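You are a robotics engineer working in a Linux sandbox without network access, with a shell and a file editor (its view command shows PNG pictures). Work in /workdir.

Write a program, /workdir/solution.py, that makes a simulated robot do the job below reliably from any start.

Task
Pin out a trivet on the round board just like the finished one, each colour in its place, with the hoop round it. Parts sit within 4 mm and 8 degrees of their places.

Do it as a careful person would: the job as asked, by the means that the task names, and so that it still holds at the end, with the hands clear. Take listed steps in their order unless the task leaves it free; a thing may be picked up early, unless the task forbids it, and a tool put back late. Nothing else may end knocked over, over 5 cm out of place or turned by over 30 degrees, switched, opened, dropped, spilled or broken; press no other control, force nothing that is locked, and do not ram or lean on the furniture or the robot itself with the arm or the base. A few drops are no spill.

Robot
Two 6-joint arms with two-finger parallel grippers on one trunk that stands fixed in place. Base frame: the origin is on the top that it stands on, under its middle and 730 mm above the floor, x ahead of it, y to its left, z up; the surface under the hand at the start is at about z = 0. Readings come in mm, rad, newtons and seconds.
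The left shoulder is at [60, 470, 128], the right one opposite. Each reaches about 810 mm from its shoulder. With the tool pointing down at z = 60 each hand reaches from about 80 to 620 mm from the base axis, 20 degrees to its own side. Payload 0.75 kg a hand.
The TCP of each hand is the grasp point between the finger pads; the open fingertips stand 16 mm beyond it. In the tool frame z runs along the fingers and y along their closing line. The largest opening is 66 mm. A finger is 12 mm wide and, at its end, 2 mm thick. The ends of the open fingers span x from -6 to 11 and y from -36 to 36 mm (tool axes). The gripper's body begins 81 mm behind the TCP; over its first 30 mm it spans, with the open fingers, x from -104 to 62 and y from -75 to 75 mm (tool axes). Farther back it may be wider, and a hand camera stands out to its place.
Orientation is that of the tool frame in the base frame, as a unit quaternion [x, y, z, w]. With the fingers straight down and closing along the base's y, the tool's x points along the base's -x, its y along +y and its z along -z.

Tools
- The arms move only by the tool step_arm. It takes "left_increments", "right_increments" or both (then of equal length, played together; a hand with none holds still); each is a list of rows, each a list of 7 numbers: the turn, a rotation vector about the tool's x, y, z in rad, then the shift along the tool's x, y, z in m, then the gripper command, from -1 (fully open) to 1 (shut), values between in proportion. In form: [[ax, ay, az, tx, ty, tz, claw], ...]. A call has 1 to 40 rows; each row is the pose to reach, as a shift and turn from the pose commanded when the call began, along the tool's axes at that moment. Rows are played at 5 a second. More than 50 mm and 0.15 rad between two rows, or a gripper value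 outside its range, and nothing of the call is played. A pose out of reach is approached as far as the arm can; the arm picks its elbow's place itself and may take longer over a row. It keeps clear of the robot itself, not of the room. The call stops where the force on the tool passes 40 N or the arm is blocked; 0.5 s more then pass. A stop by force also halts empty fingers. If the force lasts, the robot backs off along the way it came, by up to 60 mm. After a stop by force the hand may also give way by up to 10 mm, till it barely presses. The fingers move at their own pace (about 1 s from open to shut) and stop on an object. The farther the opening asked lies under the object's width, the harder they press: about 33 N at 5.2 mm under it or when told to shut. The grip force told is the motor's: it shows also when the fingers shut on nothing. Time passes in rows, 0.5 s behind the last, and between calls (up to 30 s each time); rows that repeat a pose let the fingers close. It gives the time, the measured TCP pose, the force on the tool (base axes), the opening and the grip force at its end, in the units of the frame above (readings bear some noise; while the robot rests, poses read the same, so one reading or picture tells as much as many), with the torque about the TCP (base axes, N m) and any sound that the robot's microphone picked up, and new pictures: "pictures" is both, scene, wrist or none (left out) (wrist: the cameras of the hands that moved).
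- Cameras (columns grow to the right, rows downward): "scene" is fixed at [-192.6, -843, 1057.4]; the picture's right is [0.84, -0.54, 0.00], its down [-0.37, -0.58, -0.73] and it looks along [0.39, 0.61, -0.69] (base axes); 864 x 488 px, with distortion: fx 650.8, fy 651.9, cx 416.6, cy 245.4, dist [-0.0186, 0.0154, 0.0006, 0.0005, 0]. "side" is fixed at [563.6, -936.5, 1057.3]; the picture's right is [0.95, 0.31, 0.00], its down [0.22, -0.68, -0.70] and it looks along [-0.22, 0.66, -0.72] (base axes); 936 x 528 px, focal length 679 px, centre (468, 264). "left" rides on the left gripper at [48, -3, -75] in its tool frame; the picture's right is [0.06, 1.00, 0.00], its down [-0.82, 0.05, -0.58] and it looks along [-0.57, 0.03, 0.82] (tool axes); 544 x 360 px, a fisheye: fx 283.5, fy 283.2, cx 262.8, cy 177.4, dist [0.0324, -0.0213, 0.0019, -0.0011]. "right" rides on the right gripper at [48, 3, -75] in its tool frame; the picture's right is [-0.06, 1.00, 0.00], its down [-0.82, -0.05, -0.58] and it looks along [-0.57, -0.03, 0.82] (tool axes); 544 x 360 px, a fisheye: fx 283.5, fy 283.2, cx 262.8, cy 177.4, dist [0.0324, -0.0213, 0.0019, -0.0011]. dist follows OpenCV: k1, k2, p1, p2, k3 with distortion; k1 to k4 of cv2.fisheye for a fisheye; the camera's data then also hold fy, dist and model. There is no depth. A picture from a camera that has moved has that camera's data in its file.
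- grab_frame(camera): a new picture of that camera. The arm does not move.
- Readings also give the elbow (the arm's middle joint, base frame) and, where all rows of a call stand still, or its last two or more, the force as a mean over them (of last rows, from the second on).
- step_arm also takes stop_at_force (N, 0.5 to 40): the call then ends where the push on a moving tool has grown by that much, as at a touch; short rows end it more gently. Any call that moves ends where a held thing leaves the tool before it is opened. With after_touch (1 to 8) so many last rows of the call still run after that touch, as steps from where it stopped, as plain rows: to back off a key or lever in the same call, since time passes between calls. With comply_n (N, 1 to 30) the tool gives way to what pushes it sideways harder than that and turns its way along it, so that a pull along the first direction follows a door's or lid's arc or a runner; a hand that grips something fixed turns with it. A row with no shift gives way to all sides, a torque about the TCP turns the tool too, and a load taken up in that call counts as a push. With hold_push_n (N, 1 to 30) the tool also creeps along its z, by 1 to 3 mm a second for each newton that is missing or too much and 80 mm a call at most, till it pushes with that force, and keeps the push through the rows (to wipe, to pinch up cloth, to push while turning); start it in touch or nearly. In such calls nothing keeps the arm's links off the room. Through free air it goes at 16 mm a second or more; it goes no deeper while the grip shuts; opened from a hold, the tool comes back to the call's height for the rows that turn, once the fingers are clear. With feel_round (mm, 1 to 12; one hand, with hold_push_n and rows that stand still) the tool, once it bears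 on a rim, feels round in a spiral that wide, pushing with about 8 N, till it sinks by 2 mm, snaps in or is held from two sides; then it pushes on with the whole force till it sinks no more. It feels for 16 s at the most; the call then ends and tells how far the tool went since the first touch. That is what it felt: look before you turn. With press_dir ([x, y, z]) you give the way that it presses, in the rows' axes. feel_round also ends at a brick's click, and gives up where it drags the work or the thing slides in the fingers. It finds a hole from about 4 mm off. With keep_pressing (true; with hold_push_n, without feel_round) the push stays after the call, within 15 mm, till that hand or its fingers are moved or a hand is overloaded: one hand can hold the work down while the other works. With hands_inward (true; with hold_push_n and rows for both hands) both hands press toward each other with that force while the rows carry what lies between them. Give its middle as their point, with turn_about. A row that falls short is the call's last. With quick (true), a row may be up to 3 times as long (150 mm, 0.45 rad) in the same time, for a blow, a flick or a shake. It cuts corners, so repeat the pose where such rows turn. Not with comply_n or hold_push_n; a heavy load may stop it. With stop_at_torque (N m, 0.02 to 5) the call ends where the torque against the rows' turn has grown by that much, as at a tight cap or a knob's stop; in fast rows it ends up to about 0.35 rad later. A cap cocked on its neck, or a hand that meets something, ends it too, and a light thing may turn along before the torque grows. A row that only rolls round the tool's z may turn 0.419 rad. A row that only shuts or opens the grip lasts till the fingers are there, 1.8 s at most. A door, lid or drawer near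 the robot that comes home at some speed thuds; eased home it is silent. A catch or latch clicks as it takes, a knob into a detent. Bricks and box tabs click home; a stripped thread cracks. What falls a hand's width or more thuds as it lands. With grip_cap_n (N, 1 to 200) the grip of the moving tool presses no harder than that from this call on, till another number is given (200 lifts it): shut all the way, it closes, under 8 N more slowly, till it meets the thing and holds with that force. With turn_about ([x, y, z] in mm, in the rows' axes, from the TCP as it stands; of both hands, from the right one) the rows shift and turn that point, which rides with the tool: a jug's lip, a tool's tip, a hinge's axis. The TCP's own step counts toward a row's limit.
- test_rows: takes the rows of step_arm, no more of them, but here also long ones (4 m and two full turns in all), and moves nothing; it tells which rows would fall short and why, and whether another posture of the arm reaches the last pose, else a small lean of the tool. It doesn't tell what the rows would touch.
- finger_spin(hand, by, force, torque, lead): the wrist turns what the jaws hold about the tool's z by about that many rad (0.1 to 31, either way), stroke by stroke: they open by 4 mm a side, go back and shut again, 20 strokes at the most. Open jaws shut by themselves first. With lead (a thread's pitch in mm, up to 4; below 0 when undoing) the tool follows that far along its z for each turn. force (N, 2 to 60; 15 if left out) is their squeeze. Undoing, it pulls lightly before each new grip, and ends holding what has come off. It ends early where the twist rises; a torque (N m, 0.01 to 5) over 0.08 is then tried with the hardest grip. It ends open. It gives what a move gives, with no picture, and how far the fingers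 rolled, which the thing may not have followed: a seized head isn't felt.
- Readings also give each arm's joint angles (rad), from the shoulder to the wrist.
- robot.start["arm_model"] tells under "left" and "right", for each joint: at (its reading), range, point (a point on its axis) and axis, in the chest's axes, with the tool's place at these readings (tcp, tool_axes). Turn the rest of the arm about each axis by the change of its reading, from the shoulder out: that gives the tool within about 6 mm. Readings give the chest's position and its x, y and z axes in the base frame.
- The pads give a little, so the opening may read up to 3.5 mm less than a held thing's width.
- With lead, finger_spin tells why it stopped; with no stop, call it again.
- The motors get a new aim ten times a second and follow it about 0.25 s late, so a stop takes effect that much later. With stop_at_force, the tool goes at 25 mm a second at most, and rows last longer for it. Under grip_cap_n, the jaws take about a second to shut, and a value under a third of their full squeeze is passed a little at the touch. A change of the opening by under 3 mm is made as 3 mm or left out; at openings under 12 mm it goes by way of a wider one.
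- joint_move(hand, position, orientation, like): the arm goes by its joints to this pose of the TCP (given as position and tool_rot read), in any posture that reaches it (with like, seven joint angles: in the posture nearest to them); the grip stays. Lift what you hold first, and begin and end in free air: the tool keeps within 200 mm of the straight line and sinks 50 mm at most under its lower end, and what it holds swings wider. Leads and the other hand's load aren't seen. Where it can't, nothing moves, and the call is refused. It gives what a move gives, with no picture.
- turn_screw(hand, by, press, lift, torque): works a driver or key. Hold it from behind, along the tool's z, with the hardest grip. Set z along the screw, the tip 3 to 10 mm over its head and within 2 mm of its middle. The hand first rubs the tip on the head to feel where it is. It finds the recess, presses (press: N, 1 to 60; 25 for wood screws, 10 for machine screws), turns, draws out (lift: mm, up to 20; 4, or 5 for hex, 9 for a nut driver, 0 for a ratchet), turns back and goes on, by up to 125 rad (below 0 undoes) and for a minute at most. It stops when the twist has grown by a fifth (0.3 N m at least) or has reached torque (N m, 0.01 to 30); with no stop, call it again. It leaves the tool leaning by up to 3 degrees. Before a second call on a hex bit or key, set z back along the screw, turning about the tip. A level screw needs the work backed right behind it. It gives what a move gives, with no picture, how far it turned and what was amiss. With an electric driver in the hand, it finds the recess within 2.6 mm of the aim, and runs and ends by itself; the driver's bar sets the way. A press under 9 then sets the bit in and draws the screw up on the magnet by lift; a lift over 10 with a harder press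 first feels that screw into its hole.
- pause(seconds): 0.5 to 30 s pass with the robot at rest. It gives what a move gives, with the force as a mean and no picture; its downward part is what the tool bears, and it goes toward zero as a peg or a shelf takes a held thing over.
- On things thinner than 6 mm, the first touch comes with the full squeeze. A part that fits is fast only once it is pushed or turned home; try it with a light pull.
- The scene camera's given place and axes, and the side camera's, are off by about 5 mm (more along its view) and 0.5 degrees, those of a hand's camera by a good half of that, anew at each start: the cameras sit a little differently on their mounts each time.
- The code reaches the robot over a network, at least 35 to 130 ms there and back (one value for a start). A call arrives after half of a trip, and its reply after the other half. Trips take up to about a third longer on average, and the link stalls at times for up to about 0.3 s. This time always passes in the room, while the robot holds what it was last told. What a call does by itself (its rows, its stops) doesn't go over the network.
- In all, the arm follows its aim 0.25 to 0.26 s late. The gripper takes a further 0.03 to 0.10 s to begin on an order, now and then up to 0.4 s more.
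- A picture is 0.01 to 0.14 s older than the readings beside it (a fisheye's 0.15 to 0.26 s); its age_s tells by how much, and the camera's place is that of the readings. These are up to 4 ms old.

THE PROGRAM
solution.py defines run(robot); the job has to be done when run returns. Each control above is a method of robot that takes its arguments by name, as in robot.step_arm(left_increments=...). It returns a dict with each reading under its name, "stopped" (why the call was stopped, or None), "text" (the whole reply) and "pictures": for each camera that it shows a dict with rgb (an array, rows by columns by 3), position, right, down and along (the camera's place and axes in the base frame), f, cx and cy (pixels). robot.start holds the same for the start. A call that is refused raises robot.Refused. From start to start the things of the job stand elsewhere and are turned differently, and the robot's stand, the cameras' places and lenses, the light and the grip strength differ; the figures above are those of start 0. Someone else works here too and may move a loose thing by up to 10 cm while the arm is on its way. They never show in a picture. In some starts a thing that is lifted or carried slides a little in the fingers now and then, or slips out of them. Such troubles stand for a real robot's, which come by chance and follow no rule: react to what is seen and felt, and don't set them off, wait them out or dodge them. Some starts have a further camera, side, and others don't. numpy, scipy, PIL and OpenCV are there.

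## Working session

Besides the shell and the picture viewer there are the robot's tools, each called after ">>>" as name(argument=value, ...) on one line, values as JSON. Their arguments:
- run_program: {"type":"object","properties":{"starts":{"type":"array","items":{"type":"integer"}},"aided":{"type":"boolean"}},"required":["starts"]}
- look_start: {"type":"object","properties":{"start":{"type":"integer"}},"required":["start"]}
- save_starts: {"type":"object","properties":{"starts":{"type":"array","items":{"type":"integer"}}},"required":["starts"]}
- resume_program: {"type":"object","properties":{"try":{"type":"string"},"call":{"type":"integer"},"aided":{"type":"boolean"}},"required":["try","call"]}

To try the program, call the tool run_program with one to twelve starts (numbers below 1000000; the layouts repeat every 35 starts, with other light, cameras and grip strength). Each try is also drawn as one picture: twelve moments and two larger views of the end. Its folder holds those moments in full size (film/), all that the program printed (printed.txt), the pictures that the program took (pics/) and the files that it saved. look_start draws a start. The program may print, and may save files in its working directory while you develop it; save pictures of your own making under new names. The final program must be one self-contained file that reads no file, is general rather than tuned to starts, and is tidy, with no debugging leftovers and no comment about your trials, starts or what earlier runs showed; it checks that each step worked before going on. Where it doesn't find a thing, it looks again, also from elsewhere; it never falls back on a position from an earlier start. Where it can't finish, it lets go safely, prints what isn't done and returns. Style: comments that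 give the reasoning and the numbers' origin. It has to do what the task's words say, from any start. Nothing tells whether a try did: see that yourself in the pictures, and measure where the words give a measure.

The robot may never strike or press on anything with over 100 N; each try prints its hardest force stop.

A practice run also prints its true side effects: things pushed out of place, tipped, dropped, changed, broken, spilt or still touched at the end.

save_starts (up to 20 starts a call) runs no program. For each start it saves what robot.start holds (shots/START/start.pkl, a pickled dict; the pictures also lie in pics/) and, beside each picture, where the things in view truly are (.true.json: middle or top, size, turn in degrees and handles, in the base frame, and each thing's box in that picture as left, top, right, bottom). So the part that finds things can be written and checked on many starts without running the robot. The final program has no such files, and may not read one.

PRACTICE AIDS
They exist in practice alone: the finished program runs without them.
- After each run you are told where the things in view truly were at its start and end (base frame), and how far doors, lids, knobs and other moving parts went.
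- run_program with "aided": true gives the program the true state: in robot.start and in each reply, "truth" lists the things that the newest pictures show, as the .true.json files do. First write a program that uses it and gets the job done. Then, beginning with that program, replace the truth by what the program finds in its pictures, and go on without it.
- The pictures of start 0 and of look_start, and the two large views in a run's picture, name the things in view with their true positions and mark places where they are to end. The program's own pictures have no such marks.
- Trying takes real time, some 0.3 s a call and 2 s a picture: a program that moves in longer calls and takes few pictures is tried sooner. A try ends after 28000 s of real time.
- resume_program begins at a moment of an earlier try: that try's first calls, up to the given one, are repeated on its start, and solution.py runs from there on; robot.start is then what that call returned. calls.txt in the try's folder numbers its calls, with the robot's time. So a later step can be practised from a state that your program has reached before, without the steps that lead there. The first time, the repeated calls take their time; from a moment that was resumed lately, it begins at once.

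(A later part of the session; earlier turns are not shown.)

```bash
cd /workdir && wc -l src/*.py && cat src/p1_base.py src/p2_arm.py
```

```text
  188 src/p1_base.py
  269 src/p2_arm.py
  204 src/p3_board.py
  345 src/p4_parts.py
  136 src/p5_room.py
  314 src/p6_bench.py
  423 src/p7_job.py
 1879 total
"""Pin out a trivet on the round board like the finished one, and lay the hoop round it.

All lengths are in mm and all angles in rad; places are in the base frame unless a name says otherwise.
"""
import collections
import itertools

import cv2
import numpy as np

UP = np.array([0.0, 0.0, 1.0])
DEG = np.pi / 180


class Trouble(Exception):
    """A step did not work out; the message says which."""


# ---------------------------------------------------------------- geometry

def rot(vector):
    return cv2.Rodrigues(np.asarray(vector, float))[0]


def rotvec(R):
    return cv2.Rodrigues(np.ascontiguousarray(R))[0].ravel()


def nearest_rotation(M):
    u, _, v = np.linalg.svd(M)
    return u @ v


def from_quaternion(q):
    q = np.asarray(q, float)
    return rot(unit(q[:3]) * 2 * np.arctan2(norm(q[:3]), q[3]))


def quaternion(R):
    vector = rotvec(R)
    return [*map(float, unit(vector) * np.sin(norm(vector) / 2)), float(np.cos(norm(vector) / 2))]


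def norm(v):
    return np.linalg.norm(v, axis=-1)


def unit(v):
    v = np.asarray(v, float)
    return v / (norm(v)[..., None] + 1e-12)


def wrap(angle):
    return (angle + np.pi) % (2 * np.pi) - np.pi


def heading(angle):
    return np.stack([np.cos(angle), np.sin(angle), np.zeros_like(angle, float)], -1)


def bearing(v):
    return np.arctan2(v[..., 1], v[..., 0])


def turn_between(a, b):
    """The shortest rotation that takes direction a to direction b."""
    axis = np.cross(a, b)
    return rot(unit(axis) * np.arctan2(norm(axis), np.dot(a, b)))


def pointing(yaw, tilt=0.0, roll=0.0):
    """Tool axes with the fingers down and the camera looking along yaw; tilt swings the fingertips that way."""
    return rot([0, 0, yaw]) @ rot([0, -tilt, 0]) @ rot([roll, 0, 0]) @ np.diag([-1.0, 1.0, -1.0])


def solve(misfit, x, scale, rounds=5):
    """Least squares by Gauss and Newton from x; a misfit beyond scale counts for less.

    Returns x, its information matrix and the misfits.
    """
    for _ in range(rounds):
        error = misfit(x)
        slopes = np.array([misfit(x + step) - error for step in np.eye(len(x)) * 1e-4]).T / 1e-4
        step = np.zeros(len(x))
        for _ in range(8):
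            weighted = slopes.T / np.hypot(1, (error + slopes @ step) / scale) ** 1.5
            information = weighted @ slopes + 1e-9 * np.eye(len(x))
            step = np.linalg.solve(information, -weighted @ error)
        x = x + step
        if np.abs(step).max() < 0.01:
            break
    return x, information, misfit(x)


# ---------------------------------------------------------------- pictures

def sample(image, uv):
    """The image's values at the pixels uv; NaN outside it."""
    flat = np.nan_to_num(np.asarray(uv, np.float32), nan=-9).reshape(-1, uv.shape[-2], 2)
    out = cv2.remap(image, flat[..., 0], flat[..., 1], cv2.INTER_LINEAR,
                    borderMode=cv2.BORDER_CONSTANT, borderValue=(np.nan,) * 4)
    return out.reshape(uv.shape[:-1] + image.shape[2:])


def peaks(score):
    """For each row: where it is greatest, to a fraction of a sample, and that value."""
    k = np.clip(score.argmax(1), 1, score.shape[1] - 2)
    before, top, after = (score[np.arange(len(k)), k + d] for d in (-1, 0, 1))
    return k + np.clip(0.5 * (before - after) / np.minimum(before - 2 * top + after, -1e-6), -1, 1), top


class View:
    """One picture with its camera's place p and axes R (columns: right, down, along)."""

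    def __init__(self, picture):
        self.rgb = np.asarray(picture["rgb"]).astype(np.float32)
        self.p = np.array(picture["position"], float)
        self.R = nearest_rotation(np.array([picture["right"], picture["down"], picture["along"]], float).T)
        self.f = np.array([picture["f"], picture.get("fy", picture["f"])], float)
        self.c = np.array([picture["cx"], picture["cy"]], float)
        self.fisheye = picture.get("model") == "fisheye"
        self.k = np.array(picture.get("dist", np.zeros(5)), float)
        self.hidden = np.zeros(self.rgb.shape[:2], np.uint8)

    def pixels(self, Q):
        """Pixels of points given in the camera's own axes (OpenCV's lens models)."""
        k = self.k
        if self.fisheye:
            r = np.hypot(Q[..., 0], Q[..., 1]) + 1e-9
            t = np.arctan2(r, Q[..., 2])
            t2 = np.minimum(t * t, 2.0)     # the polynomial folds back beyond the picture's corners
            bent = t * (1 + t2 * (k[0] + t2 * (k[1] + t2 * (k[2] + t2 * k[3]))))
            return Q[..., :2] * (bent / r)[..., None] * self.f + self.c
        depth = np.maximum(Q[..., 2], 1e-3)
        x, y = Q[..., 0] / depth, Q[..., 1] / depth
        r2 = np.minimum(x * x + y * y, 2.0)
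        g = 1 + r2 * (k[0] + r2 * (k[1] + r2 * k[4]))
        return np.stack([x * g + 2 * k[2] * x * y + k[3] * (r2 + 2 * x * x),
                         y * g + k[2] * (r2 + 2 * y * y) + 2 * k[3] * x * y], -1) * self.f + self.c

    def project(self, P):
        return self.pixels((np.asarray(P, float) - self.p) @ self.R)

    def rays(self, uv):
        want = (np.asarray(uv, float) - self.c) / self.f
        m = want.copy()
        for _ in range(7):
            if self.fisheye:
                t = norm(m)[..., None] + 1e-9
                Q = np.concatenate([m * np.sin(t) / t, np.cos(t)], -1)
            else:
                Q = np.concatenate([m, np.ones_like(m[..., :1])], -1)
            m = m + want - (self.pixels(Q) - self.c) / self.f
        return unit(Q) @ self.R.T

    def at_height(self, uv, z):
        d = self.rays(uv)
        return self.p + d * ((z - self.p[2]) / np.minimum(d[..., 2], -1e-3))[..., None]

    def cover(self, points, margin=2):
        """Marks the convex outline of these points as showing something else than is looked for."""
        points = points[(points - self.p) @ self.R[:, 2] > 0]
        if len(points):
            hull = cv2.convexHull(np.clip(self.project(points), -3000, 3000).round().astype(np.int32))
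            cv2.fillConvexPoly(self.hidden, hull, 1)
            cv2.polylines(self.hidden, [hull], True, 1, 2 * margin)

    def visible(self, blur=0.7):
        """The picture with its grain smoothed and NaN where it is hidden."""
        image = cv2.GaussianBlur(self.rgb, (0, 0), blur)
        image[self.hidden > 0] = np.nan
        return image

    def moved(self, step, pivot):
        """The same picture with the camera shifted by step[:3] and turned by step[3:] about the pivot."""
        view = self.copy(False)
        turn = rot(step[3:])
        view.p, view.R = pivot + step[:3] + turn @ (self.p - pivot), turn @ self.R
        return view

    def copy(self, own_mask=True):
        view = object.__new__(View)
        view.__dict__.update(self.__dict__)
        if own_mask:
            view.hidden = self.hidden.copy()
        return view


# ---------------------------------------------------------------- arms

JOINTS = [0, 1, 3, 4, 5, 6]     # the third of the seven readings belongs to no joint
# Measured by moving each joint to and fro: how far it trails its aim through friction, and how far it sags.
# The shoulder's figures hold with the hand 300 mm out, and grow in step with that lever.
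FRICTION = np.array([2.2, 9.6, 4.2, 2.0, 3.5, 2.5]) * 1e-3
SAG = np.array([0, 12, 7, 0, 0, 0]) * 1e-3
FULL_OPENING = 66.0
TIP = 16.0                      # the fingertips stand this far beyond the TCP
# Outline of one finger as the hand camera sees it: tool x, distance outward from the pad, tool z.
# It runs from the tip along the outer edge, round the knuckle and back along the inner edge.
FINGER_OUTLINE = np.array([[8.2, 0, 16], [8.2, 2.2, 16], [17.2, 22.7, -30], [28, 26, -45], [26.5, 32, -45],
                           [22.5, 36.5, -45], [3, 46.5, -45], [-15, 74, -56], [-100, 200, -56], [-100, 8, -58],
                           [-20.8, 5.3, -36.5], [-1.6, 0, 16]])


class Arm:
    """One arm. Poses given to it and told by it are true ones: joint readings plus the calibrated offsets."""

    def __init__(self, robot, side):
        self.robot, self.side = robot, side
        start = robot.start
        model = start["arm_model"][side]
        chest, axes = np.array(start["chest position"], float), np.array(start["chest axes"], float)
        self.at = np.array(model["at"])[JOINTS]
        self.limits = np.array(model["range"])[JOINTS]
        self.points = np.array(model["point"])[JOINTS] @ axes + chest
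        self.axes = unit(np.array(model["axis"])[JOINTS] @ axes)
        self.tcp = np.array(model["tcp"]) @ axes + chest
        self.tool = nearest_rotation((np.array(model["tool_axes"]) @ axes).T)
        self.shoulder = self.points[1]
        self.hand_length = norm(self.tcp - self.points[4])
        self.reach = norm(self.points[2] - self.shoulder) + norm(self.points[4] - self.points[2])
        self.offsets, self.shift = np.zeros(6), np.zeros(3)     # of the joints and of the arm's foot
        self.sights, self.calibration = [], np.zeros(15)
        self.gains = np.ones(3, np.float32)                     # these take out the camera's colour cast
        self.read(start)
        self.aim = self.q.copy()            # the joints of the pose last commanded, in terms of readings
        self.aim_known = False
        self.learnt = np.zeros((2, 6))      # what this arm's moves have shown to be amiss in its slack
        self.opening = FULL_OPENING         # asked of the fingers in every row; 0 shuts them on what is between them
        self.load, self.parked = None, False    # the load is a Part in tool axes
        camera = View(start["pictures"][side] if side in start["pictures"] else
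                      robot.grab_frame(camera=side)["pictures"][side])
        p, R = self.pose()
        self.mount = self.given_mount = (R.T @ (camera.p - p), R.T @ camera.R)

    # Kinematics.

    def frames(self, q):
        """The TCP, the tool's axes, and each joint's point and axis at the joint angles q."""
        R, t, points, axes = np.eye(3), self.shift, [], []
        for point, axis, angle in zip(self.points, self.axes, q - self.at):
            points.append(R @ point + t)
            axes.append(R @ axis)
            turn = rot(axis * angle)
            R, t = R @ turn, R @ (point - turn @ point) + t
        return R @ self.tcp + t, R @ self.tool, np.array(points), np.array(axes)

    def forward(self, q):
        return self.frames(q)[:2]

    def inverse(self, p, R, q):
        """Joint angles for the pose by Newton's method from q; None where it does not converge."""
        for _ in range(40):
            p1, R1, points, axes = self.frames(q)
            error = np.r_[p - p1, rotvec(R @ R1.T)]
            if norm(error[:3]) < 0.005 and norm(error[3:]) < 3e-5:
                return q
            step = np.linalg.lstsq(np.vstack([np.cross(axes, p1 - points).T, axes.T]), error, rcond=None)[0]
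            q = q + step * min(1, 0.4 / np.abs(step).max())
        return None

    def posture(self, p, R):
        """Joint angles (elbow up) that hold the pose with room to spare for corrections, or None."""
        wrist = p - R[:, 2] * self.hand_length - self.shoulder - self.shift
        if norm(wrist) > self.reach - 7:
            return None
        swing = wrap(bearing(wrist) - bearing(self.points[4] - self.shoulder))
        q = self.at.copy()
        q[0] += swing * self.axes[0, 2]
        roll = self.forward(q)[1].T @ R
        q[5] = wrap(q[5] + np.arctan2(roll[1, 0] - roll[0, 1], roll[0, 0] + roll[1, 1]) * (self.axes[5] @ self.tool[:, 2]))
        q = self.inverse(p, R, q)
        return q if q is not None and self.allows(q, 0.06) else None

    def allows(self, q, spare):
        """Whether the joints are in range; a nearly straight wrist (fifth joint) would spin its two roll joints."""
        read = q - self.offsets
        return (read > self.limits[:, 0] + spare).all() and (read < self.limits[:, 1] - spare).all() and read[4] > 0.19 + spare

    def pose(self):
        return self.forward(self.joints())

    def camera_pose(self, p, R):
        return p + R @ self.mount[0], R @ self.mount[1]

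    # Readings and pictures.

    def read(self, reply):
        side = self.side
        coarse = np.array(reply[side + "_joint angles"], float)[JOINTS]
        # The TCP's reading is much finer than those of the joints, which come in steps of 0.1 degree.
        q = self.inverse(reply[side + "_position"] + self.shift, from_quaternion(reply[side + "_tool_rot"]), coarse)
        self.q = q if q is not None and np.abs(q - coarse).max() < 0.02 else coarse
        self.width = float(reply[side + "_width"])

    def view(self, reply):
        """The hand camera's picture, placed by the calibrated arm, with the fingers marked as hidden."""
        view = View(reply["pictures"][self.side])
        view.rgb *= self.gains
        view.q, view.tool = self.q.copy(), self.pose()
        view.p, view.R = self.camera_pose(*view.tool)
        share = np.linspace(0, 1, 24)[:, None, None]
        outline = (FINGER_OUTLINE * (1 - share) + np.roll(FINGER_OUTLINE, -1, 0) * share).transpose(1, 0, 2).reshape(-1, 3)
        for side in (-1, 1):
            finger = (outline + [0, self.width / 2, 0]) * [1, side, 1]
            polygon = view.pixels((finger - self.mount[0]) @ self.mount[1]).round().astype(np.int32)
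            cv2.fillPoly(view.hidden, [polygon], 1)
            cv2.polylines(view.hidden, [polygon], True, 1, 7)
        return view

    def look(self):
        reply = self.robot.grab_frame(camera=self.side)
        return self.view(reply)

    # Motion.

    def play(self, aims, look=False, **options):
        """Commands these joint aims, one row each, and keeps track of where the command then stands."""
        aims = list(aims) + [aims[-1]] * (2 if look else 0)     # the picture is 0.26 s old: stand still for it
        reply, claw = None, float(1 - 2 * self.opening / FULL_OPENING)
        while aims:
            batch, aims = aims[:40], aims[40:]
            p0, R0 = self.forward(self.aim)
            rows = [[*map(float, rotvec(R0.T @ R)), *map(float, R0.T @ (p - p0) / 1000), claw]
                    for p, R in map(self.forward, batch)]
            if look and not aims:
                options["pictures"] = "wrist"
            try:
                reply = self.robot.step_arm(**{self.side + "_increments": rows}, **options)
            except self.robot.Refused as refusal:
                raise Trouble(f"the {self.side} arm refused a move: {refusal}")
            self.read(reply)
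            self.aim = batch[-1].copy()
            # Friction and sag account for 0.04 rad; after a stop or a short row the command is about where the arm is.
            fell_short = any("out of reach" in key for key in reply) or np.abs(self.aim - self.q).max() > 0.09
            if reply["stopped"] or fell_short:
                self.aim, self.aim_known = self.q.copy(), False
                raise Trouble(f"the {self.side} arm was stopped: {reply['stopped'] or 'it fell short'}")
        return self.view(reply) if look else None

    def fix_aim(self):
        """Rows count from the pose last commanded, which no reading tells; a move by the joints sets it outright."""
        p, R = self.forward(self.aim)
        try:
            reply = self.robot.joint_move(hand=self.side, position=list(map(float, p - self.shift)), orientation=quaternion(R),
                                          like=list(map(float, np.insert(self.aim, 2, 0))))
        except self.robot.Refused as refusal:
            raise Trouble(f"the {self.side} arm refused a move: {refusal}")
        self.read(reply)
        self.aim_known, self.learnt = True, np.zeros((2, 6))

    def slack(self, q):
        """How far each joint's aim has to be off its reading q for it to slide backward (first row) or forward."""
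        p, _, points, axes = self.frames(q)
        lever = -np.cross(axes, (p + points[4]) / 2 - points)[:, 2]
        scale = np.where(np.arange(6) == 1, np.maximum(np.abs(lever) / 300, 0.5), 1)
        return (np.outer([-1, 1], FRICTION) - SAG * np.sign(lever)) * scale + self.learnt

    def learn(self, direction, gain):
        """A joint that has been driven one way rests at that end of its slack, give or take 0.003 rad."""
        error = np.clip(self.aim - self.q - self.slack(self.q), -0.008, 0.008)
        # The other end moves along by half, as a wrong sag shifts both.
        change = gain * (error * (np.outer([-1, 1], direction) > 0)).sum(0)
        self.learnt = np.clip(self.learnt + change * (0.75 + 0.25 * np.outer([-1, 1], direction)), -0.015, 0.015)

    @staticmethod
    def shares(length, turn):
        """Parts of the way done after each row: 28 mm or 0.11 rad a row at most, easing in and out."""
        count = int(1.35 * max(length / 28, turn / 0.11)) + 2
        pace = np.minimum(1, np.sin(np.pi * (np.arange(count) + 0.5) / count) * 1.6)
        return np.cumsum(pace) / pace.sum()

    def line(self, q, p1, R1):
        """Joint angles along the straight way from the posture q to a pose; None if it leaves the arm's reach."""
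        p0, R0 = self.forward(q)
        turn, path = rotvec(R0.T @ R1), []
        for share in self.shares(norm(p1 - p0), norm(turn)):
            q = self.inverse(p0 + (p1 - p0) * share, R0 @ rot(turn * share), q)
            if q is None:
                return None
            path.append(q)
        return path

    def swing(self, q0, q1):
        """Joint angles along the way on which all joints turn evenly; it never leaves their ranges."""
        poses = [self.forward(q) for q in np.linspace(q0, q1, 7)]
        length = max(norm(b[0] - a[0]) for a, b in zip(poses, poses[1:])) * 6
        turn = max(norm(rotvec(a[1].T @ b[1])) for a, b in zip(poses, poses[1:])) * 6
        return [q0 + (q1 - q0) * share for share in self.shares(length, turn)]

    def joints(self):
        return self.q + self.offsets

    def follow(self, path, look=False):
        """Plays a path of true joint angles; each joint is led by its friction, the way it is going."""
        if path is None:
            raise Trouble(f"the {self.side} arm cannot reach its goal")
        q, (low, high) = self.q, self.slack(self.q)
        aims, direction = [], np.clip((2 * (self.aim - q) - low - high) / np.maximum(high - low, 0.001), -1, 1)
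        for true in path:
            direction = np.clip(direction + (true - self.offsets - q) / 0.002, -1, 1)
            q = true - self.offsets
            low, high = self.slack(q)
            aims.append(q + (low + high + direction * (high - low)) / 2)
        view = self.play(aims, look)
        self.learn(np.trunc(direction), 0.25)
        return view

    def go(self, p, R, look=False):
        return self.follow(self.line(self.joints(), p, R), look)

    def levers(self, q, point):
        """Where a point of the tool (tool axes) is, and how each of the first three joints moves it."""
        p, R, points, axes = self.frames(q)
        return p + R @ point, np.cross(axes[:3], p + R @ point - points[:3])

    def shifted(self, q, point, way):
        """The posture q with a point of the tool moved this way by the first three joints alone."""
        goal = self.levers(q, point)[0] + way
        for _ in range(3):
            at, levers = self.levers(q, point)
            q = q + np.r_[np.linalg.solve(levers.T, goal - at), 0, 0, 0]
        return q

    def nudge(self, point, goal):
        """A short move of a point of the tool by the first three joints: those of the wrist stick and jump."""
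        at, levers = self.levers(self.joints(), point)
        step = self.shifted(self.joints(), point, goal - at) - self.joints()
        # A joint that has under 0.3 mm to add is left alone, as is its slack.
        direction = np.sign(step) * np.r_[np.abs(step[:3]) * norm(levers) > 0.3, 0, 0, 0]
        # The slack is taken up first; a joint that already pushes the right way keeps that push.
        low, high = self.slack(self.q)
        first = self.aim + direction * np.maximum(0, direction * (self.q + np.where(direction > 0, high, low) - self.aim))
        count = int(np.clip(norm(goal - at) / 1.1, 1, 6))    # about 5 mm a second gives the steadiest way
        self.play([first + step * np.abs(direction) * k / count for k in range(count + 1)])
        self.learn(direction, 0.5)

    def place_of(self, point):
        p, R = self.pose()
        return p + R @ point

    def settle(self, point, goal, across, height, tries):
        """Nudges until the point is that close to the goal; tells whether it got there."""
        for attempt in range(tries + 1):
            error = goal - self.place_of(point)
            if norm(error[:2]) < across and abs(error[2]) < height:
                return True
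            if attempt < tries:
                self.nudge(point, goal)
        return False

    def grip(self, opening, look=False):
        """Moves the fingers alone. They need 1 s for their whole way, and up to 0.5 s to begin."""
        self.opening = min(opening, FULL_OPENING)
        return self.play([self.aim] * (4 + int(abs(self.opening - self.width) / FULL_OPENING * 5)), look)
```

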